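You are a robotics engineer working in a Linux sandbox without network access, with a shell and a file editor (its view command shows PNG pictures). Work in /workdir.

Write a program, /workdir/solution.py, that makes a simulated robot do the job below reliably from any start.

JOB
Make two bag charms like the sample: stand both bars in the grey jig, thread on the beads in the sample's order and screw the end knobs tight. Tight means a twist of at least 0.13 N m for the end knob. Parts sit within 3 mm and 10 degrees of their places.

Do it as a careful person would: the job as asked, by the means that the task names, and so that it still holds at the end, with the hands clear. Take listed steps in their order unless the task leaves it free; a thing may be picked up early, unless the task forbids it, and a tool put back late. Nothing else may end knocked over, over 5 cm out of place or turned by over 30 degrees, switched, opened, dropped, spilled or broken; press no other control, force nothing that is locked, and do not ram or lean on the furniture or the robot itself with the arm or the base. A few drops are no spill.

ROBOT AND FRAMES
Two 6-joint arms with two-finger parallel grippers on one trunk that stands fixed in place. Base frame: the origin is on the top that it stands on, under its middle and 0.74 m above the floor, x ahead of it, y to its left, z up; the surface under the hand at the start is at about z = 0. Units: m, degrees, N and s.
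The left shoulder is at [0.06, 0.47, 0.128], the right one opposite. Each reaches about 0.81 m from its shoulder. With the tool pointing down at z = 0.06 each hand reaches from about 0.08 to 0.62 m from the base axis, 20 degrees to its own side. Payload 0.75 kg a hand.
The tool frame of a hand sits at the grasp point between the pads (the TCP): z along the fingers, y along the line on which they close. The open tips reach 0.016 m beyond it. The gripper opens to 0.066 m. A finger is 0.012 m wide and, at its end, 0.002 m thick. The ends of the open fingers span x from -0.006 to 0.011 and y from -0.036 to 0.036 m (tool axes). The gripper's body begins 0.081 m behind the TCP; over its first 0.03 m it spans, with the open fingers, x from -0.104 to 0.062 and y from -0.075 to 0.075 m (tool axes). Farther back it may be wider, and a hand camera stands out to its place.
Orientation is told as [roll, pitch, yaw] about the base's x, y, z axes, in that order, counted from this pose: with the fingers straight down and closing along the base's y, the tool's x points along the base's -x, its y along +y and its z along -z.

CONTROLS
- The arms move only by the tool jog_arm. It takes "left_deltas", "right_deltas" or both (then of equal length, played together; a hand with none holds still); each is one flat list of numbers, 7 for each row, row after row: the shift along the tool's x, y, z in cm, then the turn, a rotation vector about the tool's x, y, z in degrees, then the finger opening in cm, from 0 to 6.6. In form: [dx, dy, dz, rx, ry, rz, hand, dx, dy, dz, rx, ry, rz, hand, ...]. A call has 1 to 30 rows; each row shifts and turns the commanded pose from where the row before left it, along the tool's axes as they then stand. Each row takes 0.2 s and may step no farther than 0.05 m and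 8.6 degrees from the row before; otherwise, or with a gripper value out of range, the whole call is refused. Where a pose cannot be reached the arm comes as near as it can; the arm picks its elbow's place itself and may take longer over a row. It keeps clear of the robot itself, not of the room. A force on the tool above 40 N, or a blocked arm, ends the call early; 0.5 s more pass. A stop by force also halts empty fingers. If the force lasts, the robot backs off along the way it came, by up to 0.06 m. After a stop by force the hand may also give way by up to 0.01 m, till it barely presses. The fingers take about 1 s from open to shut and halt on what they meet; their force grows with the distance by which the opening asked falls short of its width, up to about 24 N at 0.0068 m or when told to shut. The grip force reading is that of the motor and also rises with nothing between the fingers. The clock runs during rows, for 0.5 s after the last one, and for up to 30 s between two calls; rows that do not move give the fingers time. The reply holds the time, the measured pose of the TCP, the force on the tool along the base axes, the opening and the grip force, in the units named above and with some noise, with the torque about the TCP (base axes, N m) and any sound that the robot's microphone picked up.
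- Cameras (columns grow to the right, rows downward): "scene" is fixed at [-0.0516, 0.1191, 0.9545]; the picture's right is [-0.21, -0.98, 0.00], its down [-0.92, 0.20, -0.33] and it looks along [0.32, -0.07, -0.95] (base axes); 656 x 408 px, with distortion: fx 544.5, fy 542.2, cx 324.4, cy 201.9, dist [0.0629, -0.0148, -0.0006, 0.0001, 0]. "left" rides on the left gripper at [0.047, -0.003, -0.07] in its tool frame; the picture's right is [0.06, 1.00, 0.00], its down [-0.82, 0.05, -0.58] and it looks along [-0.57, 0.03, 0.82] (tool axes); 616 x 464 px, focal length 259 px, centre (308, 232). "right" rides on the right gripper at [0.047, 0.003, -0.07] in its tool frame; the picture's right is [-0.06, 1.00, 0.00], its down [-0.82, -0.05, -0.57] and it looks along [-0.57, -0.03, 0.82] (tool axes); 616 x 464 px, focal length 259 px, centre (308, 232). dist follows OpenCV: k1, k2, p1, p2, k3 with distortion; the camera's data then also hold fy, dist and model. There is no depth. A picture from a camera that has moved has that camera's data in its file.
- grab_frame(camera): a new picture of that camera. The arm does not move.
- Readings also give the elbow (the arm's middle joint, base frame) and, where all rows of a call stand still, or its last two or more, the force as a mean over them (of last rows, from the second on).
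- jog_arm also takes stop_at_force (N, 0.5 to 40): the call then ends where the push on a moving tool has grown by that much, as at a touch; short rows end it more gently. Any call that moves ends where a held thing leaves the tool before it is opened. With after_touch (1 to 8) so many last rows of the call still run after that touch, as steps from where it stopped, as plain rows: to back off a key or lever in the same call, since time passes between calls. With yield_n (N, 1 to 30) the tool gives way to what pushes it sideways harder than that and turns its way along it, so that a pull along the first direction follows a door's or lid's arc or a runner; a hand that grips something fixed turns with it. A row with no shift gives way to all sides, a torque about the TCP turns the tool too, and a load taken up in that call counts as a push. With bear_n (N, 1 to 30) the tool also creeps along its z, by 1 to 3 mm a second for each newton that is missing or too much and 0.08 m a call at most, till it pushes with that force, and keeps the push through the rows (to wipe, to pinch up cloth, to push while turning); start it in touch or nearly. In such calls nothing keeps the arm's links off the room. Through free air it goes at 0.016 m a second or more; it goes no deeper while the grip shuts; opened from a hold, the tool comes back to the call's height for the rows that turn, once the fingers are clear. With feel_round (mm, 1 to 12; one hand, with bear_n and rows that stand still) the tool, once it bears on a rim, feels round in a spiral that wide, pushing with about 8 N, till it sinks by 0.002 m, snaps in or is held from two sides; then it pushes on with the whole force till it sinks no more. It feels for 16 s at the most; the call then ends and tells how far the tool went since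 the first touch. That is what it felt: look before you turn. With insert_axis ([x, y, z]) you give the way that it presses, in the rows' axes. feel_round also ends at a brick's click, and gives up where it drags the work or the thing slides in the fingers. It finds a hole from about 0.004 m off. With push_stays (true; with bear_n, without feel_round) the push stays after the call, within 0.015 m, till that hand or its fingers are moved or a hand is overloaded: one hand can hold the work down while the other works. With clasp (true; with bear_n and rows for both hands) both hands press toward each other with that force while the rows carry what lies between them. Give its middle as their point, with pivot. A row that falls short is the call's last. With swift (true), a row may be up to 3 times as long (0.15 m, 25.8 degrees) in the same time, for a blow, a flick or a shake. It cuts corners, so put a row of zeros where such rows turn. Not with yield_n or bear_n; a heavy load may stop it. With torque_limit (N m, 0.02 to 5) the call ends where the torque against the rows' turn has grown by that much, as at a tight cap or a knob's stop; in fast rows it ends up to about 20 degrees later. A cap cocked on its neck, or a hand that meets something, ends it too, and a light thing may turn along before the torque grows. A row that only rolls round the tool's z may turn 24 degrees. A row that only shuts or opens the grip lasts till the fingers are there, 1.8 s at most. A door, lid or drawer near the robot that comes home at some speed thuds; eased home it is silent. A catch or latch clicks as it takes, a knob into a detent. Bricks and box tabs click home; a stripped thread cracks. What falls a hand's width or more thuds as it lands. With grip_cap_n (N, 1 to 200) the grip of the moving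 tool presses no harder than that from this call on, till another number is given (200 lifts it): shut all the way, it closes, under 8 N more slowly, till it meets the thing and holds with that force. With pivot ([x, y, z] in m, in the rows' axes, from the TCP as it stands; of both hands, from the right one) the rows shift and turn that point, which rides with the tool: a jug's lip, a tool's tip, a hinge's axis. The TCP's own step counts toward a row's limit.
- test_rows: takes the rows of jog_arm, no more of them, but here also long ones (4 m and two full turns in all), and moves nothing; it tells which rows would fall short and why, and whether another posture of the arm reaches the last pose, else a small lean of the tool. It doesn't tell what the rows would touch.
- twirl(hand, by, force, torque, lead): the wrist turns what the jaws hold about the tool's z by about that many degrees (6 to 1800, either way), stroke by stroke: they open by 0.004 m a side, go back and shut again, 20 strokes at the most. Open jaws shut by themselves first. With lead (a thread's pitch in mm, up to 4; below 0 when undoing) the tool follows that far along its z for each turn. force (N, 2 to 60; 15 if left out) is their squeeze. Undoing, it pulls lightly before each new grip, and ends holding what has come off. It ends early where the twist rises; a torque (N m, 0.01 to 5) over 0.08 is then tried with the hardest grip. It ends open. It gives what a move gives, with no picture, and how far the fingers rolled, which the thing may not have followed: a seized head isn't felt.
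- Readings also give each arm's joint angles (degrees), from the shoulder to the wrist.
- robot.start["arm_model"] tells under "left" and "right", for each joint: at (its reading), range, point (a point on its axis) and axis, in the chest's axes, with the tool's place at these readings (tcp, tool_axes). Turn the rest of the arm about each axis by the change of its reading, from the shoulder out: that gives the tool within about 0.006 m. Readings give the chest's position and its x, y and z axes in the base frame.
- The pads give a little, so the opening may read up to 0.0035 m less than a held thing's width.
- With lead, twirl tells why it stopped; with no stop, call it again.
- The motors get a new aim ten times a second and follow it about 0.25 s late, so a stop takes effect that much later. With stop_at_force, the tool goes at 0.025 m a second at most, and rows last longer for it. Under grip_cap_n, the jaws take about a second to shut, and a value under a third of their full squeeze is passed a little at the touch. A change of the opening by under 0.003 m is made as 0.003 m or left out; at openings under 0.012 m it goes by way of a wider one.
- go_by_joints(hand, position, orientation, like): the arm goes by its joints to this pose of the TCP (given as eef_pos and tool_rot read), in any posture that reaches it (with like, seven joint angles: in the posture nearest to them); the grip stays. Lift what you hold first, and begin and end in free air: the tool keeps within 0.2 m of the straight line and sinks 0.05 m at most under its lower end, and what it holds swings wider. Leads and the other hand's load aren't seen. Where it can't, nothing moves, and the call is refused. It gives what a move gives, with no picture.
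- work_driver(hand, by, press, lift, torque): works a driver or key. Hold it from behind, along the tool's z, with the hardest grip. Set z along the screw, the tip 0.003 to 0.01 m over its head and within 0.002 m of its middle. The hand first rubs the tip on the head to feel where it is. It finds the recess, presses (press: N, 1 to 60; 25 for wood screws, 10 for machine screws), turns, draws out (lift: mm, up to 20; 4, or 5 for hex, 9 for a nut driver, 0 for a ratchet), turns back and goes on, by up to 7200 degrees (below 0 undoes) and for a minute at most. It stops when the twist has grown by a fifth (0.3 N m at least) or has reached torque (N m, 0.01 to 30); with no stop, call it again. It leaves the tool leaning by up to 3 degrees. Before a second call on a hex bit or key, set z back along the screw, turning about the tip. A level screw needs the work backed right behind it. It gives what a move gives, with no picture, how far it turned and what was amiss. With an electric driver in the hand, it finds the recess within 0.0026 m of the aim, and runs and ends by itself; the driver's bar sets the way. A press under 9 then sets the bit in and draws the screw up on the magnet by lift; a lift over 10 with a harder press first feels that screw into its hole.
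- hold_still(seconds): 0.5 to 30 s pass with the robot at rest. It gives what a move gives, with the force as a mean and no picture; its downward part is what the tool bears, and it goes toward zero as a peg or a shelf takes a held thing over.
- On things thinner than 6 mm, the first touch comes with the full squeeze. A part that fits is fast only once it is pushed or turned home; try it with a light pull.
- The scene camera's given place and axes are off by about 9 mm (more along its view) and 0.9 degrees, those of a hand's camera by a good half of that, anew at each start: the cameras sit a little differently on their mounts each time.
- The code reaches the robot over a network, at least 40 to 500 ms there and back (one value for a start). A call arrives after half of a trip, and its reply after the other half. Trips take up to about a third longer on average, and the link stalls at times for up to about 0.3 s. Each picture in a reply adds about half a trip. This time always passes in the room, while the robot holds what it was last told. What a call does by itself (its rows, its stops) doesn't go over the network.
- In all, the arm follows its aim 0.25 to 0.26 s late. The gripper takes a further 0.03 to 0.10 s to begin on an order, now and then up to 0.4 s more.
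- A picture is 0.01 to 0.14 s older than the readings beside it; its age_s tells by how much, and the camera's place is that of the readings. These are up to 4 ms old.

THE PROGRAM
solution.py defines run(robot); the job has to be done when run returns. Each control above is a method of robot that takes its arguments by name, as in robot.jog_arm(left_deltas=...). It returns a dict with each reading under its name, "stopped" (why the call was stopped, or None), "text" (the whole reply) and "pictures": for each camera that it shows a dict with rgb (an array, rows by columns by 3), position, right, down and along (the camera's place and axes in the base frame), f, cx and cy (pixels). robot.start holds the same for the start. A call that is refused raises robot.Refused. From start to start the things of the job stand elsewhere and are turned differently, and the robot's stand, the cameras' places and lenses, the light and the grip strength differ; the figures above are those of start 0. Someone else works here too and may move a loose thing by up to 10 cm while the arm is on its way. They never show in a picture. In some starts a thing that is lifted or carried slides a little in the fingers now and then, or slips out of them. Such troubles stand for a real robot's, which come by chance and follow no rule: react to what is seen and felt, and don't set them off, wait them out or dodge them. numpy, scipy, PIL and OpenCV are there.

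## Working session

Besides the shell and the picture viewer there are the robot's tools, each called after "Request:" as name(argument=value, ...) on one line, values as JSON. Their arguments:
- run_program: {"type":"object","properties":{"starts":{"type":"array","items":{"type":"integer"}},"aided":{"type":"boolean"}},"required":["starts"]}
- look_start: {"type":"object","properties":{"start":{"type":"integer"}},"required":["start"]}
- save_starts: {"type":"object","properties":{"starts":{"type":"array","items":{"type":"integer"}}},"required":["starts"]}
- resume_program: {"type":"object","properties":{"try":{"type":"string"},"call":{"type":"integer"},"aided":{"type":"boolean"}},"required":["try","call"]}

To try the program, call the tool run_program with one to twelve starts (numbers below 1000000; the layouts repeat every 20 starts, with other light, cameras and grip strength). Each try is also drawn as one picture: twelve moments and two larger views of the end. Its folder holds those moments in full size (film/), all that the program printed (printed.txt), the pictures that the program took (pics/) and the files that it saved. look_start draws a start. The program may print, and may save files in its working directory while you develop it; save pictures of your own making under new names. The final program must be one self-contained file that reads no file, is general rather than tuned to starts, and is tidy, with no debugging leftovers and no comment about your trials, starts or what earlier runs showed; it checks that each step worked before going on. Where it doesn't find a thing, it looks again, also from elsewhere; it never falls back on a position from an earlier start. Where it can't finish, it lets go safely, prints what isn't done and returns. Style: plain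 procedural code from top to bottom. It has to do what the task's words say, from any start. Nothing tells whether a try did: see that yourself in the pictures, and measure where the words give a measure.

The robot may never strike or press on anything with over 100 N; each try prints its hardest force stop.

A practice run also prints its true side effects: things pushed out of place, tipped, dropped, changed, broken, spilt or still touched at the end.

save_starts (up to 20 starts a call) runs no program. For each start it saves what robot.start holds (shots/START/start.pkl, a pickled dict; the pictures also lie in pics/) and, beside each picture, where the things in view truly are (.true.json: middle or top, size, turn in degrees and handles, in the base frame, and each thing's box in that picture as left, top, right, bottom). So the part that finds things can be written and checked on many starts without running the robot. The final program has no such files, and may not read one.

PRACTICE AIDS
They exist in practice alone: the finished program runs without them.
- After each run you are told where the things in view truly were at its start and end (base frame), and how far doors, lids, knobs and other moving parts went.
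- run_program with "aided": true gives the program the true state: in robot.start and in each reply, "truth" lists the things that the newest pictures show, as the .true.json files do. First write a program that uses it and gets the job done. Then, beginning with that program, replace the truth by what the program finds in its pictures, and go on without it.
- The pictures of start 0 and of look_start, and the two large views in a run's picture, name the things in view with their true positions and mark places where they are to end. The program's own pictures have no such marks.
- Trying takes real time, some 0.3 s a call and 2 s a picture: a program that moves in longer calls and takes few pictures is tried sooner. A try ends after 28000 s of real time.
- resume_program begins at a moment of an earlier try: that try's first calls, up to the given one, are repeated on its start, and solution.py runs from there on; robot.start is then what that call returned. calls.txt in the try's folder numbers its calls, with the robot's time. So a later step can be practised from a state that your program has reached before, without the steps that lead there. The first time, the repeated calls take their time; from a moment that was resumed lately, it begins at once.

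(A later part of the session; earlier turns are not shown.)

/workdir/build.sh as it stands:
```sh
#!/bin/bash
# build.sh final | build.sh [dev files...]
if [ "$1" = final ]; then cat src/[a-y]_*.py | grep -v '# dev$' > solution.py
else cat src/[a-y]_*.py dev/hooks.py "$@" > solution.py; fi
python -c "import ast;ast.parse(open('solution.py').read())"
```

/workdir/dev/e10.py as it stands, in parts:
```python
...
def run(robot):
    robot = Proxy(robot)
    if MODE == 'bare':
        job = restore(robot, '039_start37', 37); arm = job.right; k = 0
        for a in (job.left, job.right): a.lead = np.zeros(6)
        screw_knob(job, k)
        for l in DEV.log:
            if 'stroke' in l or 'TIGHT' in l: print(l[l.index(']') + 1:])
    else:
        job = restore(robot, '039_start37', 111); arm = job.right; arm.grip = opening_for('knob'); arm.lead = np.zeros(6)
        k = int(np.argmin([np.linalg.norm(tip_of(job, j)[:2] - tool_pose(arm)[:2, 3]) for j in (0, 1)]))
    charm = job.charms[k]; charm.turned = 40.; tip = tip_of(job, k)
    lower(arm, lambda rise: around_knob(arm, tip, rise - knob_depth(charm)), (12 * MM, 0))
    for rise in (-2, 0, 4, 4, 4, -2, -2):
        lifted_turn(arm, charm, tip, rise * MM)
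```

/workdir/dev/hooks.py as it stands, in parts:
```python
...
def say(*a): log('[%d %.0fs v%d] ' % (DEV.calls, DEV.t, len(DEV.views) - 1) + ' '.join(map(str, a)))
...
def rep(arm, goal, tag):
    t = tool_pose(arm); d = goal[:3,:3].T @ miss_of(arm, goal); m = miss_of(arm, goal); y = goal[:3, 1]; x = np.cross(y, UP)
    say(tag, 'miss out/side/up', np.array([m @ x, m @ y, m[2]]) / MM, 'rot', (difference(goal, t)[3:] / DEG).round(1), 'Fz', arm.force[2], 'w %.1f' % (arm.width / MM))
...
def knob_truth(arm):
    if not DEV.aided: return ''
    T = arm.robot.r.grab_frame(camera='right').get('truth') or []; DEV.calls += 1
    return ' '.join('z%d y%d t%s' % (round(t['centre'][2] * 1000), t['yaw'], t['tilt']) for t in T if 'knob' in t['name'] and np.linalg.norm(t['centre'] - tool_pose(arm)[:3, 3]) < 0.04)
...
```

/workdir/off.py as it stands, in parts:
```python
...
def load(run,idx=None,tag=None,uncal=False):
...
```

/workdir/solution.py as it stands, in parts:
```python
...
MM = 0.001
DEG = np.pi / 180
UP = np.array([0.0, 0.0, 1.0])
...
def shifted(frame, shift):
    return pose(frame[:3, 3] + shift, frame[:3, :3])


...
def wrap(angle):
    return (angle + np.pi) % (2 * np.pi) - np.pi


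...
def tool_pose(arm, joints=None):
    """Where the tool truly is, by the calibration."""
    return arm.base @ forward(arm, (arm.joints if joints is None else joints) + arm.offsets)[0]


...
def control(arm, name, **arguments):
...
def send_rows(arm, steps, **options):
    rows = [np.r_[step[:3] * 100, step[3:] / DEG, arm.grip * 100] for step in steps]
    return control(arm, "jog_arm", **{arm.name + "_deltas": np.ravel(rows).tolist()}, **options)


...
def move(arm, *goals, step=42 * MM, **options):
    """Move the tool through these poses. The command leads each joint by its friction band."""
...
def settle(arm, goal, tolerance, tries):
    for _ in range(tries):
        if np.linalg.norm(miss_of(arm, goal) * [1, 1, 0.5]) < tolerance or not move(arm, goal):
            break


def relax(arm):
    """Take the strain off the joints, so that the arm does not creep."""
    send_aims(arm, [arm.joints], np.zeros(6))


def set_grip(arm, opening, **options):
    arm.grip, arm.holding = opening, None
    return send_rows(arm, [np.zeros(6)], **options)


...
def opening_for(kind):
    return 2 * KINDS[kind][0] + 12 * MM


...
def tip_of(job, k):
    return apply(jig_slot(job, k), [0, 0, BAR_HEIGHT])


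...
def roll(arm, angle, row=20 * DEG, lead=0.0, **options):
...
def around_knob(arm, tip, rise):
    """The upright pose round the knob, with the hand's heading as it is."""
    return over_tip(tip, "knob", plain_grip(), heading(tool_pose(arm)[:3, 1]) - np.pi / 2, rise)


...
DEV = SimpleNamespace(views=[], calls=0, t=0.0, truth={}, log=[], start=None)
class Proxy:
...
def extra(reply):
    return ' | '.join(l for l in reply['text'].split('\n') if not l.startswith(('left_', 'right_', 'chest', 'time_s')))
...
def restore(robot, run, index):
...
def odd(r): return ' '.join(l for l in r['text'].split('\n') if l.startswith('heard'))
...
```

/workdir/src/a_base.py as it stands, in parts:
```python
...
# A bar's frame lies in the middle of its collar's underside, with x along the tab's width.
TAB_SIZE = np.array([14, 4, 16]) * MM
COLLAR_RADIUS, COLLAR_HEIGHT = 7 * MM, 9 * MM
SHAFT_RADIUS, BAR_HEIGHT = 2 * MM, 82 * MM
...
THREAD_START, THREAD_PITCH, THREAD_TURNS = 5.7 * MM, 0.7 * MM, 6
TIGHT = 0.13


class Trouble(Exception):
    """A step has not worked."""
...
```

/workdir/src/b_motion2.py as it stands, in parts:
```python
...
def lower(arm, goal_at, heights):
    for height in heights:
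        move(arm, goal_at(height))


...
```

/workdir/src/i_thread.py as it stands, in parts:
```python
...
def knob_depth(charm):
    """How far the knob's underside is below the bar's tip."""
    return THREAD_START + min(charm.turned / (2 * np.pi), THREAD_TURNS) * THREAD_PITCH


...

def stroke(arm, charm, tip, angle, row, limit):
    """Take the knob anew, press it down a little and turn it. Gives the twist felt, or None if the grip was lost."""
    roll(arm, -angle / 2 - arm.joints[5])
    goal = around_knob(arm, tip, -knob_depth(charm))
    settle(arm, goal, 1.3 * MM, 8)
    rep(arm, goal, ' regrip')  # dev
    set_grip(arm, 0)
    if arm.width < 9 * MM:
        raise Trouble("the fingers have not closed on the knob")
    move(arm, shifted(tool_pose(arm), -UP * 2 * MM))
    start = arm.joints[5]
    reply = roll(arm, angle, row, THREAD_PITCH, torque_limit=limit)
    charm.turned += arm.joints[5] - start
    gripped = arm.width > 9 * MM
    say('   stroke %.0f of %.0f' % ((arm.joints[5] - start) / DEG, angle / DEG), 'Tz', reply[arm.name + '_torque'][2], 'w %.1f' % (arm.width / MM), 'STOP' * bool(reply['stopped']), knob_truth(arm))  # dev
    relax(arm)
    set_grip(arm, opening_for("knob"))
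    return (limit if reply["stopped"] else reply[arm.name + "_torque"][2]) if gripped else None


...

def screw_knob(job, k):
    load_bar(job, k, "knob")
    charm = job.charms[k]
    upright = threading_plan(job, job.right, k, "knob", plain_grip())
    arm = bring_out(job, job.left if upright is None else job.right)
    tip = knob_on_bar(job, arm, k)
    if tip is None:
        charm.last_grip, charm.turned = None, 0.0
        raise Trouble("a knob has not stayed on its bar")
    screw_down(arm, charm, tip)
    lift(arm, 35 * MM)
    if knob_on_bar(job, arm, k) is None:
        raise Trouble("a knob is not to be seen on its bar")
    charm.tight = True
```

Request:
resume_program(try="039_start37", call=660, aided=true)

```text
start 37: the program ran to its end; ended at 962 s after 263 calls; force stops 0; side effects: none; picture: runs/043_start37/film.png
truly, at the start (base frame, m): beading jig middle [0.201, -0.018, 0.012], turned -175.0 degrees; charm bar middle [0.275, -0.114, 0.055], turned -73.0 degrees; teal bead middle [0.357, 0.29, 0.011], turned 113.0 degrees; white bead middle [0.391, 0.211, 0.009], turned 113.0 degrees; pink bead middle [0.272, 0.253, 0.012], turned 113.0 degrees; yellow bead middle [0.306, 0.174, 0.009], turned 113.0 degrees; blue bead middle [0.289, 0.214, 0.011], turned 113.0 degrees; charm bar middle [0.29, -0.161, 0.055], turned -73.0 degrees; teal bead middle [0.298, 0.311, 0.011], turned 113.0 degrees; white bead middle [0.332, 0.232, 0.009], turned 113.0 degrees; pink bead middle [0.349, 0.192, 0.012], turned 113.0 degrees; yellow bead middle [0.255, 0.293, 0.009], turned 113.0 degrees; blue bead middle [0.374, 0.25, 0.011], turned 113.0 degrees; end knob middle [0.383, -0.102, 0.008], turned 97.0 degrees; end knob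 middle [0.211, -0.131, 0.008], turned 79.0 degrees; rack side middle [0.312, -0.475, 0.085], turned -90.0 degrees
truly, at the end (base frame, m): beading jig middle [0.201, -0.018, 0.012], turned -175.0 degrees; charm bar middle [0.236, -0.015, 0.057], turned -175.0 degrees; teal bead middle [0.237, -0.015, 0.04], turned 86.0 degrees; white bead middle [0.166, -0.02, 0.052], turned 55.0 degrees; pink bead middle [0.166, -0.021, 0.065], turned 81.0 degrees; yellow bead middle [0.236, -0.015, 0.078], turned 51.0 degrees; blue bead middle [0.166, -0.021, 0.089], turned 92.0 degrees; charm bar middle [0.166, -0.021, 0.057], turned -177.0 degrees; teal bead middle [0.166, -0.02, 0.04], turned 84.0 degrees; white bead middle [0.236, -0.014, 0.052], turned 85.0 degrees; pink bead middle [0.236, -0.014, 0.065], turned 29.0 degrees; yellow bead middle [0.166, -0.02, 0.078], turned 65.0 degrees; blue bead middle [0.236, -0.015, 0.089], turned 46.0 degrees; end knob middle [0.236, -0.015, 0.104], turned 91.0 degrees; end knob middle [0.166, -0.021, 0.104], turned 101.0 degrees; sample charm middle [0.368, -0.004, 0.075], turned -78.0 degrees
rise -2 en z104 y-163 bl z89 y71 ch z57 y-177: y-166/0.15 y-166/0.15 y-168/0.21 y-168/0.13 y-169/0.17 y-169/0.08 y-170/0.17 y-171/0.12  en z104 y-170 bl z89 y67 ch z57 y-178
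rise 0 en z104 y-169 bl z90 y68 ch z57 y-177: y-172/0.20 y-168/-0.03 y-168/0.03  en z104 y-168 bl z90 y69 ch z57 y-175
rise 0 en z104 y-168 bl z89 y69 ch z57 y-175: y-173/0.21 y-169/0.01 y-170/0.01  en z104 y-170 bl z90 y68 ch z58 y-175
rise 4 en z107 y-170 bl z93 y68 ch z60 y-175: y-175/0.19 y-175/0.13 y-176/0.13 y-176/0.09 y-177/0.10 y-178/0.17 y-178/0.14 y-179/0.17  en z104 y-173 bl z89 y67 ch z57 y-173
rise 4 en z108 y-173 bl z94 y67 ch z61 y-174: y-179/0.11 y-179/0.05 y65/0.00  en z104 y-175 bl z89 y65 ch z57 y-175
rise 4 en z109 y-175 bl z94 y66 ch z62 y-175: y-180/0.11 y180/0.08 y179/0.13 y178/0.15 y178/0.12 y177/0.19 y177/0.12 y177/0.11  en z110 y-179 bl z95 y63 ch z63 y-175
rise 4 en z106 y-179 bl z92 y63 ch z59 y-175: y176/0.11 y176/0.08 y175/0.15 y174/0.14 y174/0.09 y173/0.17 y174/0.11 y173/0.15  en z104 y178 bl z89 y62 ch z57 y-175
rise -2 en z104 y177 bl z89 y62 ch z57 y-175: y173/0.15 y172/0.18 y176/0.06 y176/0.01  ch z58 y-175
rise -2 en z104 y176 bl z89 y61 ch z57 y-175: y172/0.12 y171/0.20 y171/0.16 y170/0.20 y170/0.12 y170/0.12 y169/0.11 y169/0.14  en z104 y171 bl z89 y57 ch z57 y-177
rise 0 en z104 y171 bl z90 y57 ch z57 y-177: y168/0.18 y168/0.18 y173/0.00 y172/-0.01  en z104 y172 bl z89 y59 ch z57 y-175
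rise 4 en z107 y172 bl z93 y59 ch z60 y-175: y167/0.15 y167/0.19 y167/0.10 y167/0.15 y167/0.07 y167/0.07 y170/-0.03  en z105 y170 bl z91 y58 ch z59 y-175
rise 4 en z108 y171 bl z93 y58 ch z61 y-175: y166/0.14 y165/0.20 y166/0.15 y170/0.00  en z104 y170 bl z89 y58 ch z57 y-175
rise -2 en z104 y169 bl z89 y57 ch z57 y-175: y165/0.15 y165/0.22 y165/0.17 y156/0.08 y136/0.02 y116/0.02 y96/0.08 y91/0.03  en z104 y91 bl z89 y46 ch z57 y-175
```

```bash
cd /workdir && tail -3 runs/043_start37/calls.txt; echo; ./build.sh dev/e10.py; sed -i 's/for rise in (-2, 0, 4, 4, 4, -2, -2):/for rise in (-1,)*14:/; /^    lower(arm, lambda rise: around_knob(arm, tip, rise - knob_depth(charm)), (12 \* MM, 0))$/{x;s/^/x/;/^xx$/{x;d};x}' solution.py; echo "MODE = 'beads'" >> solution.py; tail -8 solution.py
```

```text
921 960.2 s jog_arm
922 961.8 s jog_arm
923 961.8 s grab_frame

            if 'stroke' in l or 'TIGHT' in l: print(l[l.index(']') + 1:])
    else:
        job = restore(robot, '039_start37', 111); arm = job.right; arm.grip = opening_for('knob'); arm.lead = np.zeros(6)
        k = int(np.argmin([np.linalg.norm(tip_of(job, j)[:2] - tool_pose(arm)[:2, 3]) for j in (0, 1)]))
    charm = job.charms[k]; charm.turned = 40.; tip = tip_of(job, k)
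    for rise in (-1,)*14:
        lifted_turn(arm, charm, tip, rise * MM)
MODE = 'beads'
```

Request:
resume_program(try="043_start37", call=923, aided=true)

```text
start 37: the program ran to its end; ended at 1173 s after 317 calls; force stops 0; side effects: none; picture: runs/044_start37/film.png
truly, at the start (base frame, m): beading jig middle [0.201, -0.018, 0.012], turned -175.0 degrees; charm bar middle [0.275, -0.114, 0.055], turned -73.0 degrees; teal bead middle [0.357, 0.29, 0.011], turned 113.0 degrees; white bead middle [0.391, 0.211, 0.009], turned 113.0 degrees; pink bead middle [0.272, 0.253, 0.012], turned 113.0 degrees; yellow bead middle [0.306, 0.174, 0.009], turned 113.0 degrees; blue bead middle [0.289, 0.214, 0.011], turned 113.0 degrees; charm bar middle [0.29, -0.161, 0.055], turned -73.0 degrees; teal bead middle [0.298, 0.311, 0.011], turned 113.0 degrees; white bead middle [0.332, 0.232, 0.009], turned 113.0 degrees; pink bead middle [0.349, 0.192, 0.012], turned 113.0 degrees; yellow bead middle [0.255, 0.293, 0.009], turned 113.0 degrees; blue bead middle [0.374, 0.25, 0.011], turned 113.0 degrees; end knob middle [0.383, -0.102, 0.008], turned 97.0 degrees; end knob middle [0.211, -0.131, 0.008], turned 79.0 degrees; rack side middle [0.312, -0.475, 0.085], turned -90.0 degrees
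truly, at the end (base frame, m): beading jig middle [0.201, -0.018, 0.012], turned -175.0 degrees; charm bar middle [0.236, -0.015, 0.057], turned -178.0 degrees; teal bead middle [0.236, -0.015, 0.04], turned 83.0 degrees; white bead middle [0.166, -0.02, 0.052], turned 55.0 degrees; pink bead middle [0.166, -0.021, 0.065], turned 81.0 degrees; yellow bead middle [0.235, -0.015, 0.078], turned 42.0 degrees; blue bead middle [0.166, -0.02, 0.089], turned 92.0 degrees; charm bar middle [0.166, -0.021, 0.057], turned -177.0 degrees; teal bead middle [0.166, -0.02, 0.04], turned 84.0 degrees; white bead middle [0.235, -0.014, 0.052], turned 80.0 degrees; pink bead middle [0.236, -0.014, 0.065], turned 22.0 degrees; yellow bead middle [0.166, -0.02, 0.078], turned 65.0 degrees; blue bead middle [0.235, -0.015, 0.089], turned 36.0 degrees; end knob middle [0.236, -0.015, 0.104], turned 23.0 degrees; end knob middle [0.166, -0.021, 0.104], turned 102.0 degrees; sample charm middle [0.368, -0.004, 0.075], turned -78.0 degrees
rise -1 en z104 y91 bl z89 y46 ch z57 y-175: y87/0.17 y87/0.14 y87/0.15 y87/0.20 y87/0.15 y86/0.19 y87/0.13 y87/0.14  en z104 y89 bl z89 y44 ch z57 y-178
rise -1 en z104 y90 bl z89 y45 ch z57 y-176: y87/0.15 y87/0.17 y89/0.17 y92/0.00  en z104 y91 bl z89 y46 ch z57 y-175
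rise -1 en z104 y91 bl z89 y46 ch z57 y-175: y87/0.14 y87/0.16 y91/0.05 y92/0.01  en z104 y91 bl z89 y46 ch z57 y-175
rise -1 en z104 y91 bl z89 y46 ch z57 y-175: y87/0.10 y87/0.12 y87/0.16 y86/0.24 y84/0.07 y65/0.06 y45/0.08 y25/0.08  en z104 y25 bl z89 y38 ch z57 y-177
rise -1 en z104 y26 bl z89 y38 ch z57 y-177: y24/0.13 y23/0.16 y24/0.13 y23/0.15 y23/0.17 y23/0.10 y23/0.19 y24/0.13  en z104 y25 bl z89 y37 ch z57 y-178
rise -1 en z104 y26 bl z89 y38 ch z57 y-177: y24/0.10 y23/0.15 y24/0.14 y23/0.18 y23/0.19 y23/0.15 y23/0.17 y23/0.14  en z104 y25 bl z89 y37 ch z57 y-178
rise -1 en z104 y26 bl z89 y38 ch z57 y-177: y24/0.10 y23/0.17 y24/0.15 y23/0.19 y23/0.20 y23/0.14 y23/0.23 y23/0.14  en z104 y25 bl z89 y37 ch z57 y-178
rise -1 en z104 y26 bl z89 y38 ch z57 y-177: y24/0.14 y23/0.15 y25/0.09 y27/0.02 y27/-0.02  en z104 y28 bl z89 y40 ch z57 y-175
rise -1 en z104 y28 bl z89 y40 ch z57 y-175: y24/0.12 y23/0.14 y23/0.16 y23/0.15 y23/0.19 y23/0.10 y23/0.22 y24/0.13  en z104 y25 bl z89 y37 ch z57 y-177
rise -1 en z104 y27 bl z89 y39 ch z57 y-176: y24/0.12 y24/0.15 y24/0.08 y28/0.00 y27/-0.02  en z104 y28 bl z89 y40 ch z57 y-175
rise -1 en z104 y28 bl z89 y40 ch z57 y-175: y24/0.12 y23/0.14 y23/0.12 y23/0.13 y23/0.23 y23/0.11 y23/0.20 y22/0.06  en z104 y24 bl z89 y38 ch z57 y-176
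rise -1 en z104 y24 bl z89 y38 ch z57 y-176: y21/0.15 y21/0.15 y21/0.14 y21/0.13 y20/0.18 y21/0.18 y20/0.20 y21/0.12  en z105 y25 bl z91 y39 ch z58 y-175
rise -1 en z104 y25 bl z89 y39 ch z57 y-175: y21/0.14 y21/0.20 y21/0.15 y21/0.16 y20/0.24 y21/0.14 y20/0.16 y21/0.11  en z104 y23 bl z89 y36 ch z57 y-178
rise -1 en z104 y23 bl z89 y37 ch z57 y-178: y21/0.09 y21/0.19 y21/0.14 y21/0.13 y20/0.19 y21/0.13 y20/0.19 y21/0.17  en z104 y23 bl z89 y36 ch z57 y-178
```

```bash
cd /workdir && tail -1 runs/042_start37/calls.txt; cat > dev/e11.py <<'E'

def rel(arm):
    T = arm.robot.r.grab_frame(camera='right').get('truth') or []
    near = {t['name'][:2]: t for t in T if np.linalg.norm((t['centre'] - tool_pose(arm)[:3, 3])[:2]) < 0.02}
    return round(wrap((near['en']['yaw'] - near['ch']['yaw']) * DEG) / DEG) if 'en' in near and 'ch' in near else None
def take(arm, tip, at, deeper=0, press=2):
    roll(arm, at * DEG - arm.joints[5])
    settle(arm, around_knob(arm, tip, -10 * MM - deeper * MM), 1.0 * MM, 8)
    r = set_grip(arm, 0)
    if press: move(arm, shifted(tool_pose(arm), -UP * press * MM))
    return r
def release(arm): relax(arm); set_grip(arm, opening_for('knob'))
def run(robot):
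    robot = Proxy(robot)
    job = restore(robot, RUN, VIEW); arm = job.right; arm.grip = opening_for('knob'); arm.lead = np.zeros(6)
    k = int(np.argmin([np.linalg.norm(tip_of(job, j)[:2] - tool_pose(arm)[:2, 3]) for j in (0, 1)]))
    tip = tip_of(job, k)
    print('start', rel(arm))
    def back(): 
        take(arm, tip, 40); roll(arm, -80 * DEG, 10 * DEG); release(arm)
    back(); r = take(arm, tip, -50, press=0); print('grip', r['right_grip_force'])
    r = send_rows(arm, [np.zeros(6)]); j0 = arm.joints[5]; line = ''
    for n in range(24):
        r = roll(arm, 5 * DEG, 5 * DEG)
        line += '%s:%.1f/%.2f ' % (rel(arm), 5 * (n + 1) - (arm.joints[5] - j0) / DEG, r['right_torque'][2])
    print(line); release(arm); print(rel(arm))
    for name, row, deeper, press, kw in (('base', 6, 0, 2, {}), ('nopress', 6, 0, 0, {}), ('slow', 2, 0, 0, {}), ('fast', 23, 0, 0, {}), ('swift', 25, 0, 0, {'swift': True}), ('swift60', 60, 0, 0, {'swift': True}), ('deep', 6, 3, 0, {}), ('deeper', 6, 10, 0, {}), ('high', 6, -2, 0, {})):
        back(); out = [rel(arm)]
        take(arm, tip, -40, deeper, press); roll(arm, 60 * DEG, 10 * DEG); release(arm); out.append(rel(arm))
        for n in range(3):
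            take(arm, tip, -20, deeper, press)
            try: r = roll(arm, (46 if row < 24 else 2 * row if row < 40 else row) * DEG, row * DEG, **kw)
            except robot.Refused as e: out.append(str(e)[:60]); release(arm); break
            release(arm); out.append((rel(arm), r['right_torque'][2], *(['S'] if r['stopped'] else [])))
        print(name, out)
    back(); take(arm, tip, -40); r = control(arm, 'twirl', hand='right', by=150, force=40, torque=0.25); print('twirl', rel(arm), extra(r)[:300])
E
./build.sh dev/e11.py; python - <<'E'
import pickle
n=0
with open('/workdir/runs/042_start37/views.pk','rb') as f:
    while True:
        try: r=pickle.load(f)
        except EOFError: break
        n+=1
print(n)
open('/workdir/solution.py','a').write("RUN, VIEW = '042_start37', %d\n" % (n-1))
E
```

```text
378 414.8 s grab_frame
7
```

Request:
resume_program(try="042_start37", call=378, aided=true)

```text
start 37: the program ran to its end; ended at 796 s after 416 calls; force stops 0; side effects: none; picture: runs/045_start37/film.png
truly, at the start (base frame, m): beading jig middle [0.201, -0.018, 0.012], turned -175.0 degrees; charm bar middle [0.275, -0.114, 0.055], turned -73.0 degrees; teal bead middle [0.357, 0.29, 0.011], turned 113.0 degrees; white bead middle [0.391, 0.211, 0.009], turned 113.0 degrees; pink bead middle [0.272, 0.253, 0.012], turned 113.0 degrees; yellow bead middle [0.306, 0.174, 0.009], turned 113.0 degrees; blue bead middle [0.289, 0.214, 0.011], turned 113.0 degrees; charm bar middle [0.29, -0.161, 0.055], turned -73.0 degrees; teal bead middle [0.298, 0.311, 0.011], turned 113.0 degrees; white bead middle [0.332, 0.232, 0.009], turned 113.0 degrees; pink bead middle [0.349, 0.192, 0.012], turned 113.0 degrees; yellow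 bead middle [0.255, 0.293, 0.009], turned 113.0 degrees; blue bead middle [0.374, 0.25, 0.011], turned 113.0 degrees; end knob middle [0.383, -0.102, 0.008], turned 97.0 degrees; end knob middle [0.211, -0.131, 0.008], turned 79.0 degrees; rack side middle [0.312, -0.475, 0.085], turned -90.0 degrees
truly, at the end (base frame, m): beading jig middle [0.201, -0.018, 0.012], turned -175.0 degrees; charm bar middle [0.236, -0.015, 0.057], turned -175.0 degrees; teal bead middle [0.357, 0.29, 0.011], turned 113.0 degrees; white bead middle [0.391, 0.211, 0.009], turned 113.0 degrees; pink bead middle [0.272, 0.253, 0.012], turned 113.0 degrees; yellow bead middle [0.306, 0.174, 0.009], turned 113.0 degrees; blue bead middle [0.289, 0.214, 0.011], turned 113.0 degrees; charm bar middle [0.166, -0.021, 0.057], turned -177.0 degrees; teal bead middle [0.298, 0.311, 0.011], turned 113.0 degrees; white bead middle [0.332, 0.232, 0.009], turned 113.0 degrees; pink bead middle [0.349, 0.192, 0.012], turned 113.0 degrees; yellow bead middle [0.255, 0.293, 0.009], turned 113.0 degrees; blue bead middle [0.374, 0.25, 0.011], turned 113.0 degrees; end knob middle [0.383, -0.102, 0.008], turned 97.0 degrees; end knob middle [0.166, -0.021, 0.104], turned 135.0 degrees; bar holder middle [0.283, -0.138, 0.011], turned -72.0 degrees
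start -44
grip 33.1
-45:0.1/-0.01 -45:0.9/0.18 -45:0.9/0.10 -45:0.6/0.10 -44:1.0/0.19 -44:1.0/0.13 -44:1.1/0.20 -45:0.7/0.12 -44:0.6/0.11 -44:0.9/0.11 -45:1.0/0.18 -45:0.9/0.13 -45:0.7/0.16 -44:1.0/0.13 -44:1.1/0.21 -44:1.2/0.21 -44:0.4/0.06 -44:0.7/0.11 -44:0.0/0.00 -44:0.2/0.00 -44:-0.2/-0.01 -44:0.2/0.04 -44:0.1/0.05 -44:0.3/0.05 
-44
base [-44, -44, (-44, 0.16), (-44, 0.14), (-44, 0.22)]
nopress [-44, -44, (-44, 0.12), (-44, 0.12), (-44, 0.17)]
slow [-44, -44, (-44, 0.24), (-44, 0.2), (-44, 0.19)]
fast [-44, -44, (-44, 0.21), (-45, 0.17), (-44, 0.15)]
swift [-44, -44, (-45, 0.17), (-46, 0.16), (-47, 0.15)]
swift60 [-47, -47, 'row 1 steps farther than a row can; nothing moved']
deep [-47, -47, (-47, 0.16), (-47, 0.18), (-47, 0.16)]
deeper [-47, -47, (-48, 0.12), (-47, 0.16), (-48, 0.15)]
high [-48, -48, (-47, 0.19), (-47, 0.21), (-47, 0.18)]
twirl -48 fingers rolled: 150.0 | strokes: 2
```

```bash
cd /workdir && grep stroke runs/042_start37/log.txt | sed -n 9p | cut -c1-60; grep -n "" runs/042_start37/calls.txt | sed -n 198,215p | cut -d: -f2 | tr '\n' ';'; cat > dev/e12.py <<'E'
exec(open('/workdir/dev/e11.py').read().split('def run(')[0])
def run(robot):
    robot = Proxy(robot)
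    job = restore(robot, RUN, VIEW); arm = job.right; arm.grip = opening_for('knob'); arm.lead = np.zeros(6)
    k = int(np.argmin([np.linalg.norm(tip_of(job, j)[:2] - tool_pose(arm)[:2, 3]) for j in (0, 1)]))
    tip = tip_of(job, k)
    print('start', rel(arm))
    take(arm, tip, -100); roll(arm, PRE * DEG, 15 * DEG); release(arm); print(rel(arm))
    take(arm, tip, -60, press=0)
    r = send_rows(arm, [np.zeros(6)]); j0 = arm.joints[5]; line = ''
    for n in range(32):
        r = roll(arm, 3 * DEG, 1.5 * DEG)
        lag = 3 * (n + 1) - (arm.joints[5] - j0) / DEG
        line += '%s:%.2f/%.2f ' % (rel(arm), lag, r['right_torque'][2])
        if lag > 0.5 and n > 12 and STOPS: break
    print(line); release(arm); print(rel(arm))
    for limit in (0.04, 0.06, 0.08, 0.09, 0.1, 0.11, 0.12, 0.13, 0.14, 0.15, 0.16, 0.17, 0.18) if STOPS else ():
        take(arm, tip, -20, press=0); j0 = arm.joints[5]
        r = roll(arm, 30 * DEG, 1 * DEG, torque_limit=limit); rolled = (arm.joints[5] - j0) / DEG
        release(arm); print(limit, 'STOP' if r['stopped'] else '-', 'rolled %.1f' % rolled, rel(arm))
    for n in range(3):
        take(arm, tip, -20); roll(arm, 30 * DEG, 6 * DEG); release(arm); print('base', rel(arm), end=' ')
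    for n in range(6):
        take(arm, tip, -20, press=0); roll(arm, 50 * DEG, 25 * DEG, swift=True); release(arm); print('swift', rel(arm), end=' ')
E
./build.sh dev/e12.py; echo "RUN, VIEW, PRE, STOPS = '042_start37', 5, 100, True" >> solution.py
```

```text
[92 281s v5]    stroke 220 of 220 Tz 0.03 w 14.0  z104 y-40 
198 271.3 s grab_frame;199 272.1 s jog_arm;200 273.1 s jog_arm;201 275.9 s jog_arm;202 276.9 s jog_arm;203 277.6 s jog_arm;204 281.2 s jog_arm;205 281.3 s grab_frame;206 282.1 s jog_arm;207 283.1 s jog_arm;208 285.8 s jog_arm;209 286.8 s jog_arm;210 287.6 s jog_arm;211 291.4 s jog_arm;212 291.5 s grab_frame;213 292.3 s jog_arm;214 293.7 s jog_arm;215 295.4 s jog_arm;
```

Request:
resume_program(try="042_start37", call=207, aided=true)

```text
start 37: the program ran to its end; ended at 545 s after 228 calls; force stops 0; side effects: none; picture: runs/046_start37/film.png
truly, at the start (base frame, m): beading jig middle [0.201, -0.018, 0.012], turned -175.0 degrees; charm bar middle [0.275, -0.114, 0.055], turned -73.0 degrees; teal bead middle [0.357, 0.29, 0.011], turned 113.0 degrees; white bead middle [0.391, 0.211, 0.009], turned 113.0 degrees; pink bead middle [0.272, 0.253, 0.012], turned 113.0 degrees; yellow bead middle [0.306, 0.174, 0.009], turned 113.0 degrees; blue bead middle [0.289, 0.214, 0.011], turned 113.0 degrees; charm bar middle [0.29, -0.161, 0.055], turned -73.0 degrees; teal bead middle [0.298, 0.311, 0.011], turned 113.0 degrees; white bead middle [0.332, 0.232, 0.009], turned 113.0 degrees; pink bead middle [0.349, 0.192, 0.012], turned 113.0 degrees; yellow bead middle [0.255, 0.293, 0.009], turned 113.0 degrees; blue bead middle [0.374, 0.25, 0.011], turned 113.0 degrees; end knob middle [0.383, -0.102, 0.008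], turned 97.0 degrees; end knob middle [0.211, -0.131, 0.008], turned 79.0 degrees; rack side middle [0.312, -0.475, 0.085], turned -90.0 degrees
truly, at the end (base frame, m): beading jig middle [0.201, -0.018, 0.012], turned -175.0 degrees; charm bar middle [0.236, -0.015, 0.057], turned -175.0 degrees; teal bead middle [0.357, 0.29, 0.011], turned 113.0 degrees; white bead middle [0.391, 0.211, 0.009], turned 113.0 degrees; pink bead middle [0.272, 0.253, 0.012], turned 113.0 degrees; yellow bead middle [0.306, 0.174, 0.009], turned 113.0 degrees; blue bead middle [0.289, 0.214, 0.011], turned 113.0 degrees; charm bar middle [0.166, -0.021, 0.057], turned -178.0 degrees; teal bead middle [0.298, 0.311, 0.011], turned 113.0 degrees; white bead middle [0.332, 0.232, 0.009], turned 113.0 degrees; pink bead middle [0.349, 0.192, 0.012], turned 113.0 degrees; yellow bead middle [0.255, 0.293, 0.009], turned 113.0 degrees; blue bead middle [0.374, 0.25, 0.011], turned 113.0 degrees; end knob middle [0.383, -0.102, 0.008], turned 97.0 degrees; end knob middle [0.166, -0.021, 0.104], turned 135.0 degrees; bar holder middle [0.283, -0.138, 0.011], turned -72.0 degrees
start 138
39
37:0.53/0.06 34:0.51/0.02 31:0.42/0.03 28:0.45/0.07 25:0.21/0.04 22:0.08/0.02 19:0.45/0.02 16:0.36/0.06 13:0.48/0.04 10:0.46/0.01 7:0.46/0.09 4:0.68/0.08 1:0.32/0.04 -3:0.19/0.02 -6:0.28/0.03 -8:0.64/0.09 
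-9
0.04 STOP rolled 18.2 -26
0.06 STOP rolled 2.4 -28
0.08 STOP rolled 6.0 -32
0.09 STOP rolled 8.5 -34
0.1 STOP rolled 9.6 -35
0.11 STOP rolled 11.4 -36
0.12 STOP rolled 14.1 -37
0.13 - rolled 29.1 -38
0.14 - rolled 28.8 -38
0.15 - rolled 28.9 -37
0.16 - rolled 29.3 -38
0.17 - rolled 28.8 -38
0.18 - rolled 28.7 -37
base -38 base -39 base -38 swift -44 swift -45 swift -46 swift -46 swift -47 swift -47
```

```bash
cd /workdir && cat > dev/e13.py <<'E'
exec(open('/workdir/dev/e11.py').read().split('def run(')[0])
def run(robot):
    robot = Proxy(robot)
    job = restore(robot, RUN, VIEW); arm = job.right; arm.grip = opening_for('knob'); arm.lead = np.zeros(6)
    k = int(np.argmin([np.linalg.norm(tip_of(job, j)[:2] - tool_pose(arm)[:2, 3]) for j in (0, 1)]))
    tip = tip_of(job, k)
    print('start', rel(arm))
    def go(angle, row, limit, press=0, **kw):
        take(arm, tip, -angle / 2, press=press); j0 = arm.joints[5]; t0 = DEV.t
        r = roll(arm, angle * DEG, row * DEG, **({'torque_limit': limit} if limit else {}), **kw); rolled = (arm.joints[5] - j0) / DEG; t = DEV.t - t0
        release(arm); print(angle, row, limit, kw or '', (r['stopped'] or '-')[28:45], 'rolled %.0f in %.1f' % (rolled, t), rel(arm), odd(r))
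    for limit in (0.04, 0.07, 0.1, 0.14): go(25, 25, limit, swift=True) if limit < 0.08 else go(50, 25, limit, swift=True)
    go(220, 15, 0.1)
    for limit in (0.14, 0.14, 0.14, 0.16, 0.18, 0.2, 0.22, None, None): go(50, 25, limit, swift=True)
    for limit in (0.1, 0.12, 0.13, 0.13): go(24, 4, limit)
    for limit in (0.13, 0.13, 0.14, 0.15): go(30, 10, limit)
    for limit in (None, None, None): go(25, 25, limit, swift=True)
    for limit in (None, None, None): go(75, 25, limit, swift=True)
E
./build.sh dev/e13.py; echo "RUN, VIEW = '042_start37', 5" >> solution.py
```

```text
(no output)
```

Request:
resume_program(try="042_start37", call=207, aided=true)

```text
start 37: the program ran to its end; ended at 464 s after 202 calls; force stops 0; side effects: none; picture: runs/047_start37/film.png
truly, at the start (base frame, m): beading jig middle [0.201, -0.018, 0.012], turned -175.0 degrees; charm bar middle [0.275, -0.114, 0.055], turned -73.0 degrees; teal bead middle [0.357, 0.29, 0.011], turned 113.0 degrees; white bead middle [0.391, 0.211, 0.009], turned 113.0 degrees; pink bead middle [0.272, 0.253, 0.012], turned 113.0 degrees; yellow bead middle [0.306, 0.174, 0.009], turned 113.0 degrees; blue bead middle [0.289, 0.214, 0.011], turned 113.0 degrees; charm bar middle [0.29, -0.161, 0.055], turned -73.0 degrees; teal bead middle [0.298, 0.311, 0.011], turned 113.0 degrees; white bead middle [0.332, 0.232, 0.009], turned 113.0 degrees; pink bead middle [0.349, 0.192, 0.012], turned 113.0 degrees; yellow bead middle [0.255, 0.293, 0.009], turned 113.0 degrees; blue bead middle [0.374, 0.25, 0.011], turned 113.0 degrees; end knob middle [0.383, -0.102, 0.008], turned 97.0 degrees; end knob middle [0.211, -0.131, 0.008], turned 79.0 degrees; rack side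 middle [0.312, -0.475, 0.085], turned -90.0 degrees
truly, at the end (base frame, m): beading jig middle [0.201, -0.018, 0.012], turned -175.0 degrees; charm bar middle [0.236, -0.015, 0.057], turned -175.0 degrees; teal bead middle [0.357, 0.29, 0.011], turned 113.0 degrees; white bead middle [0.391, 0.211, 0.009], turned 113.0 degrees; pink bead middle [0.272, 0.253, 0.012], turned 113.0 degrees; yellow bead middle [0.306, 0.174, 0.009], turned 113.0 degrees; blue bead middle [0.289, 0.214, 0.011], turned 113.0 degrees; charm bar middle [0.166, -0.021, 0.057], turned -178.0 degrees; teal bead middle [0.298, 0.311, 0.011], turned 113.0 degrees; white bead middle [0.332, 0.232, 0.009], turned 113.0 degrees; pink bead middle [0.349, 0.192, 0.012], turned 113.0 degrees; yellow bead middle [0.255, 0.293, 0.009], turned 113.0 degrees; blue bead middle [0.374, 0.25, 0.011], turned 113.0 degrees; end knob middle [0.383, -0.102, 0.008], turned 97.0 degrees; end knob middle [0.166, -0.021, 0.104], turned 132.0 degrees; bar holder middle [0.283, -0.138, 0.011], turned -72.0 degrees
start 138
25 25 0.04 {'swift': True}  rolled 25 in 0.8 113 
25 25 0.07 {'swift': True}  rolled 24 in 0.7 89 
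50 25 0.1 {'swift': True}  rolled 50 in 1.0 40 
50 25 0.14 {'swift': True}  rolled 49 in 0.9 -9 
220 15 0.1  ): the torque gre rolled 41 in 1.5 -44 
50 25 0.14 {'swift': True}  rolled 48 in 1.0 -44 
50 25 0.14 {'swift': True} ): the torque gre rolled 14 in 1.0 -44 
50 25 0.14 {'swift': True}  rolled 49 in 1.0 -44 
50 25 0.16 {'swift': True}  rolled 49 in 0.9 -44 
50 25 0.18 {'swift': True}  rolled 49 in 1.0 -45 
50 25 0.2 {'swift': True}  rolled 48 in 0.9 -45 
50 25 0.22 {'swift': True}  rolled 49 in 1.0 -44 
50 25 None {'swift': True}  rolled 48 in 0.9 -45 
50 25 None {'swift': True}  rolled 48 in 1.0 -45 
24 4 0.1   rolled 23 in 3.0 -45 
24 4 0.12   rolled 22 in 3.0 -46 
24 4 0.13   rolled 22 in 3.0 -45 
24 4 0.13   rolled 22 in 3.0 -45 
30 10 0.13   rolled 29 in 1.5 -45 
30 10 0.13   rolled 29 in 1.5 -46 
30 10 0.14   rolled 29 in 1.5 -46 
30 10 0.15   rolled 29 in 1.6 -45 
25 25 None {'swift': True}  rolled 24 in 0.7 -45 
25 25 None {'swift': True}  rolled 24 in 0.8 -46 
25 25 None {'swift': True}  rolled 24 in 0.7 -45 
75 25 None {'swift': True} ): the held thing rolled 74 in 1.6 -50 
75 25 None {'swift': True}  rolled 74 in 1.2 -50 
75 25 None {'swift': True}  rolled 74 in 1.2 -50
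```

```bash
cd /workdir && tail -1 runs/047_start37/calls.txt; cat > dev/e14.py <<'E'
exec(open('/workdir/dev/e11.py').read().split('def run(')[0])
def run(robot):
    robot = Proxy(robot)
    job = restore(robot, RUN, VIEW); arm = job.right; arm.grip = opening_for('knob'); arm.lead = np.zeros(6)
    k = int(np.argmin([np.linalg.norm(tip_of(job, j)[:2] - tool_pose(arm)[:2, 3]) for j in (0, 1)]))
    tip = tip_of(job, k)
    print('start', rel(arm))
    def go(rows, limit, back=0, **kw):
        take(arm, tip, -sum(rows) / 2, press=0)
        if back: roll(arm, -back * DEG)
        j0 = arm.joints[5]
        r = send_rows(arm, [np.r_[np.zeros(5), a * DEG] for a in rows], torque_limit=limit, **kw); rolled = (arm.joints[5] - j0) / DEG
        if r['stopped']: arm.lead = np.zeros(6)
        release(arm); return '%s:%s%.0f(%s)' % (limit, 'T' if 'torque' in (r['stopped'] or '') else 'L' if r['stopped'] else '-', rolled, rel(arm))
    for rows, back, kw in (([0, 0, 0, 23, 23], 0, {}), ([.3, .3, .3, 23, 23], 0, {}), ([.3, .3, .3, 25, 25], 0, {'swift': True}), ([1, 1, 1, 15, 15, 15], 0, {}), ([1, 1, 1, 15, 15, 15], 6, {}), ([23, 23], 6, {})):
        print(rows, back, kw, ' '.join(go(rows, limit, back, **kw) for limit in (0.1, 0.13, 0.14, 0.15, 0.16, 0.18, 0.2)))
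E
./build.sh dev/e14.py; echo "RUN, VIEW = '042_start37', 5" >> solution.py
```

```text
409 464.2 s grab_frame
```

Request:
resume_program(try="047_start37", call=409, aided=true)

```text
start 37: the program ran to its end; ended at 739 s after 294 calls; force stops 0; side effects: none; picture: runs/048_start37/film.png
truly, at the start (base frame, m): beading jig middle [0.201, -0.018, 0.012], turned -175.0 degrees; charm bar middle [0.275, -0.114, 0.055], turned -73.0 degrees; teal bead middle [0.357, 0.29, 0.011], turned 113.0 degrees; white bead middle [0.391, 0.211, 0.009], turned 113.0 degrees; pink bead middle [0.272, 0.253, 0.012], turned 113.0 degrees; yellow bead middle [0.306, 0.174, 0.009], turned 113.0 degrees; blue bead middle [0.289, 0.214, 0.011], turned 113.0 degrees; charm bar middle [0.29, -0.161, 0.055], turned -73.0 degrees; teal bead middle [0.298, 0.311, 0.011], turned 113.0 degrees; white bead middle [0.332, 0.232, 0.009], turned 113.0 degrees; pink bead middle [0.349, 0.192, 0.012], turned 113.0 degrees; yellow bead middle [0.255, 0.293, 0.009], turned 113.0 degrees; blue bead middle [0.374, 0.25, 0.011], turned 113.0 degrees; end knob middle [0.383, -0.102, 0.008], turned 97.0 degrees; end knob middle [0.211, -0.131, 0.008], turned 79.0 degrees; rack side middle [0.312, -0.475, 0.085], turned -90.0 degrees
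truly, at the end (base frame, m): beading jig middle [0.201, -0.018, 0.012], turned -175.0 degrees; charm bar middle [0.236, -0.015, 0.057], turned -175.0 degrees; teal bead middle [0.357, 0.29, 0.011], turned 113.0 degrees; white bead middle [0.391, 0.211, 0.009], turned 113.0 degrees; pink bead middle [0.272, 0.253, 0.012], turned 113.0 degrees; yellow bead middle [0.306, 0.174, 0.009], turned 113.0 degrees; blue bead middle [0.289, 0.214, 0.011], turned 113.0 degrees; charm bar middle [0.166, -0.021, 0.057], turned -178.0 degrees; teal bead middle [0.298, 0.311, 0.011], turned 113.0 degrees; white bead middle [0.332, 0.232, 0.009], turned 113.0 degrees; pink bead middle [0.349, 0.192, 0.012], turned 113.0 degrees; yellow bead middle [0.255, 0.293, 0.009], turned 113.0 degrees; blue bead middle [0.374, 0.25, 0.011], turned 113.0 degrees; end knob middle [0.383, -0.102, 0.008], turned 97.0 degrees; end knob middle [0.166, -0.021, 0.104], turned 132.0 degrees; bar holder middle [0.283, -0.138, 0.011], turned -72.0 degrees
start -50
[0, 0, 0, 23, 23] 0 {} 0.1:T10(-48) 0.13:-45(-48) 0.14:T14(-49) 0.15:-45(-48) 0.16:-45(-48) 0.18:-45(-49) 0.2:-45(-50)
[0.3, 0.3, 0.3, 23, 23] 0 {} 0.1:T10(-50) 0.13:-45(-50) 0.14:T12(-48) 0.15:-46(-49) 0.16:-46(-49) 0.18:-46(-49) 0.2:-46(-48)
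[0.3, 0.3, 0.3, 25, 25] 0 {'swift': True} 0.1:T7(-49) 0.13:-49(-50) 0.14:-49(-50) 0.15:-49(-50) 0.16:-50(-50) 0.18:-50(-50) 0.2:L51(-50)
[1, 1, 1, 15, 15, 15] 0 {} 0.1:T10(-50) 0.13:-47(-50) 0.14:-47(-50) 0.15:-47(-50) 0.16:-47(-50) 0.18:-47(-50) 0.2:-47(-50)
[1, 1, 1, 15, 15, 15] 6 {} 0.1:T15(-51) 0.13:-46(-50) 0.14:-46(-50) 0.15:-46(-50) 0.16:-46(-50) 0.18:-46(-50) 0.2:-46(-50)
[23, 23] 6 {} 0.1:T20(-50) 0.13:-44(-50) 0.14:-44(-50) 0.15:-44(-50) 0.16:-45(-50) 0.18:-44(-50) 0.2:-44(-50)
```

```bash
cd /workdir && python - <<'E'
import re
s=open('src/i_thread.py').read()
a=s.index('def stroke('); b=s.index('def screw_knob(')
s=s[:a]+'''def stroke(arm, charm, tip, angle, row, **options):
    """Take the knob anew, press it down a little and turn it. Gives the twist at the end, and whether it was cut short."""
    roll(arm, -angle / 2 - arm.joints[5])
    goal = around_knob(arm, tip, -knob_depth(charm))
    settle(arm, goal, 1.3 * MM, 8)
    rep(arm, goal, ' regrip')  # dev
    set_grip(arm, 0)
    if arm.width < 9 * MM:
        raise Trouble("the fingers have not closed on the knob")
    move(arm, shifted(tool_pose(arm), -UP * 2 * MM))
    start = arm.joints[5]
    reply = roll(arm, angle, row, THREAD_PITCH, **options)
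    charm.turned += arm.joints[5] - start
    twist = reply[arm.name + "_torque"][2] if arm.width > 9 * MM else 0.0
    say('   stroke %.1f of %.0f' % ((arm.joints[5] - start) / DEG, angle / DEG), 'Tz', twist, 'w %.1f' % (arm.width / MM), 'STOP' * bool(reply['stopped']), knob_truth(arm))  # dev
    relax(arm)
    set_grip(arm, opening_for("knob"))
    return twist, bool(reply["stopped"])


def tighten(arm, charm, tip):
    """Turn the knob on in quick, short strokes, in which the pads bite hardest. Tells whether it ends tight."""
    twists = []
    while len(twists) < 12 and (len(twists) < 3 or max(twists[-3:]) >= SNUG):
        twists.append(stroke(arm, charm, tip, 50 * DEG, 25 * DEG, swift=True)[0])
        if len(twists) >= 5 and twists[-2] >= SNUG and twists[-1] >= TIGHT:
            say('TIGHTENED turned %.0f' % (charm.turned / DEG), [round(t * 100) for t in twists])  # dev
            return True
    say('TIGHTENED not, turned %.0f' % (charm.turned / DEG), [round(t * 100) for t in twists])  # dev
    return False


def screw_down(arm, charm, tip):
    """Spin the knob down in long strokes until it resists, and tighten it."""
    lower(arm, lambda rise: around_knob(arm, tip, rise - knob_depth(charm)), (12 * MM, 0))
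    for _ in range(18):
        twist, cut_short = stroke(arm, charm, tip, 220 * DEG, 15 * DEG, torque_limit=SNUG)
        if (cut_short or twist >= SNUG) and tighten(arm, charm, tip):
            return
    raise Trouble("a knob does not get tight")


'''+s[b:]
open('src/i_thread.py','w').write(s)
s=open('src/a_base.py').read()
s=s.replace('TIGHT = 0.13\n','SNUG, TIGHT = 0.1, 0.13\n').replace('TAB_SIZE = np.array([14, 4, 16]) * MM\n','').replace('COLLAR_RADIUS, COLLAR_HEIGHT = 7 * MM, 9 * MM','COLLAR_HEIGHT = 9 * MM')
open('src/a_base.py','w').write(s)
E
for r in 039_start39 039_start40; do echo == $r; grep -n -B7 -A3 "SLID\|NOT PICKED" runs/$r/log.txt | cut -c1-170 | grep -v "   dz\|chose"; done
```

```text
== 039_start39
31-[135 225s v46]  grasp miss out/side/up [ 0.38  0.03 14.14] rot [-0.  -0.1 -0.3] Fz 3.8 w 26.9
32-[138 228s v47]    teal fit 0.75 c0.99 s0.71 [-0.16 -0.08 -0.64] 
34-[138 228s v47]  grasp miss out/side/up [-0.26  0.14  0.54] rot [0.1 0.3 0.2] Fz 4.6 w 26.9
35-[141 230s v48]   held 0.88 c0.97 s0.77 w 13.4 [-0.2   0.   13.37] [ 0.31 -0.08  0.28] fit [ 0.34 -0.08  0.24  1.5 ] 
36-[144 235s v49]   jig 0.97 n64 [-0.24  0.15  0.02 -0.   -0.01 -0.59]
37:[144 235s v49]   held SLID 0.84 c0.65 s0.84 w 13.2 [-0.56 -0.08 13.16] [0.15 0.01 2.45] fit [ 2.61  0.07 -0.17  1.23] 
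38-[144 235s v49]   tip 0.73 [-0.   0.8  0. ]
39-[144 235s v49]   AIM [0.00026, -0.00247, 0.03959] yaw -70
40-[145 237s v49]  at 19.0 miss out/side/up [ 0.57 -0.6  -0.7 ] rot [0.  0.1 0.2] Fz 2.8 w 13.2
--
210-[320 424s v86]  at -8.0 miss out/side/up [-0.26  0.56 -1.27] rot [ 0.1  0.2 -0.3] Fz 3.2 w 15.4
211-[321 425s v86]  at -12.0 miss out/side/up [-0.27  1.19  0.63] rot [-0.2  0.2  0. ] Fz -0.1 w 15.4
212-[322 426s v86]  at -19.0 miss out/side/up [ 0.13  0.53 -1.24] rot [-0.  -0.2  0. ] Fz 3.6 w 15.4
213-[327 430s v87]   jig 0.95 n89 [-0.28  0.   -0.16 -0.01 -0.04  0.  ]
214-[327 430s v87] THREADED white 1.00
216-[329 435s v88]    pink fit 0.05 c0.00 s0.16 [-8.48 -1.04 -0.25] 
217:[329 435s v88] NOT PICKED pink
219-[333 442s v90]    pink fit 1.00 c1.00 s0.87 [-0.47  0.77  0.25] 
== 039_start40
162-[263 362s v69]    teal fit 0.71 c1.00 s0.71 [ 0.87 -0.29 -1.18] 
164-[263 362s v69]  grasp miss out/side/up [-0.07 -1.75 16.72] rot [-0.1 -0.2 -0.2] Fz 4.9 w 28.3
165-[266 364s v70]    teal fit 0.73 c1.00 s0.70 [ 0.05 -0.56 -1.07] 
167-[266 364s v70]  grasp miss out/side/up [-0.16 -0.68  0.04] rot [ 0.2 -0.   0.1] Fz 4.0 w 28.3
168:[269 367s v71]   held SLID 0.55 c1.00 s0.62 w 13.5 [-0.53  0.   11.39] [0.29 0.09 3.13] fit [1.26 0.08 1.55 0.15] 
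169-[272 372s v72]   jig 0.85 n73 [-0.35 -0.11 -0.24  0.01 -0.01  0.18]
170-[272 372s v72]   held 0.80 c0.56 s0.75 w 13.5 [-0.82  0.07  8.26] [-0.18  0.08 -0.11] fit [-0.06  0.08 -0.3   1.28] 
171-[272 372s v72]   tip 0.83 [-0.   0.8  0. ]
--
284-[394 507s v96]  at -12.0 miss out/side/up [ 0.12  0.72 -1.07] rot [-0.1  0.1  0.1] Fz 4.8 w 15.5
285-[395 508s v96]  at -19.0 miss out/side/up [-0.41  0.24  0.22] rot [-0.1  0.2  0.2] Fz 4.6 w 15.5
286-[400 512s v97]   jig 0.78 n70 [ 0.39 -0.14  0.23  0.03 -0.02 -0.03]
287-[400 512s v97] THREADED blue 1.00
290-[403 524s v98]    knob fit 0.28 c0.00 s0.25 [-10.16   4.94  -0.04] 
291:[403 524s v98] NOT PICKED knob
294-[408 539s v100]    knob fit 0.85 c1.00 s0.80 [ 0.54  0.61 -1.35] 
```

```bash
cd /workdir && grep -n -B12 -A32 "TROUBLE" runs/039_start41/log.txt | cut -c1-150 | grep -v "   dz\| at " 
```

```text
146-[239 297s v62] THREADED yellow 1.00
147-[239 297s v62]   chose cost 1.39 room 11 {'yaw': -84, 'lean': 12}
148-[239 297s v62]   chose cost 1.32 room 12 {'yaw': -38, 'lean': 12}
149-[241 301s v63]    blue fit 0.68 c1.00 s0.73 [-0.27  0.08  1.13] 
151-[243 302s v64]    blue fit 0.70 c1.00 s0.64 [ 0.78 -0.28 -1.3 ] 
153-[243 302s v64]  grasp miss out/side/up [-1.08  0.04 17.56] rot [ 0.2 -0.  -0.1] Fz 4.3 w 28.2
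154-[246 304s v65]    blue fit 0.62 c0.82 s0.65 [-1.38  0.34  1.28] 
156-[246 304s v65]  grasp miss out/side/up [-0.6   0.05  0.17] rot [-0.1  0.3  0.2] Fz 5.3 w 28.2
157-[249 307s v66]   held 0.82 c0.65 s0.72 w 15.5 [-0.86  0.   13.64] [-0.38  1.04 -0.2 ] fit [-0.61  1.    0.05  0.89] 
158:[249 307s v66] TROUBLE thread_bead a bar is out of reach [171.74 181.99  59.54]
159-[257 316s v66]   chose cost 1.39 room 11 {'yaw': -84, 'lean': 12}
160-[259 319s v67]    blue fit 0.70 c1.00 s0.74 [0.51 0.61 0.8 ] 
162-[261 320s v68]    blue fit 0.66 c1.00 s0.75 [-0.29  0.6   0.41] 
164-[261 320s v68]  grasp miss out/side/up [-1.57  1.43 17.6 ] rot [-0.   0.1 -0.4] Fz 4.0 w 30.6
165-[264 322s v69]    blue fit 0.79 c1.00 s0.77 [ 0.41 -1.41 -1.29] 
167-[264 322s v69]  grasp miss out/side/up [ 1.1  -0.59  0.21] rot [-0.  -0.1  0.1] Fz 4.2 w 30.6
168-[267 325s v70]   held 0.91 c0.99 s0.79 w 15.5 [-0.06  0.   13.21] [0.53 0.95 0.67] fit [0.66 0.97 0.53 0.42] 
169-[271 330s v71]   jig 0.87 n74 [ 0.11  0.12 -0.09 -0.05  0.02 -0.06]
170-[271 330s v71]   held 0.95 c0.86 s0.84 w 15.5 [-0.72  0.95 12.68] [-0.01  0.01 -0.01] fit [ 0.45  0.09 -0.48  0.03] 
171-[271 330s v71]   tip 0.79 [0.2 0.6 0. ]
172-[271 330s v71]   AIM [-0.00145, -0.00171, 0.03419] yaw -61
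183-[286 342s v72]   jig 0.86 n72 [-0.05  0.21  0.26 -0.03  0.    0.04]
184-[286 342s v72] THREADED blue 1.00
185-[286 342s v72]   chose cost 1.28 room 12 {'yaw': -79, 'lean': 12}
186-[288 345s v73]    teal fit 0.59 c1.00 s0.74 [-0.05  0.09  0.93] 
188-[290 347s v74]    teal fit 0.82 c1.00 s0.71 [ 0.17 -0.45 -1.9 ] 
190-[290 347s v74]  grasp miss out/side/up [ 0.37 -0.77 19.37] rot [-0.   0.1  0.2] Fz 4.3 w 25.4
```

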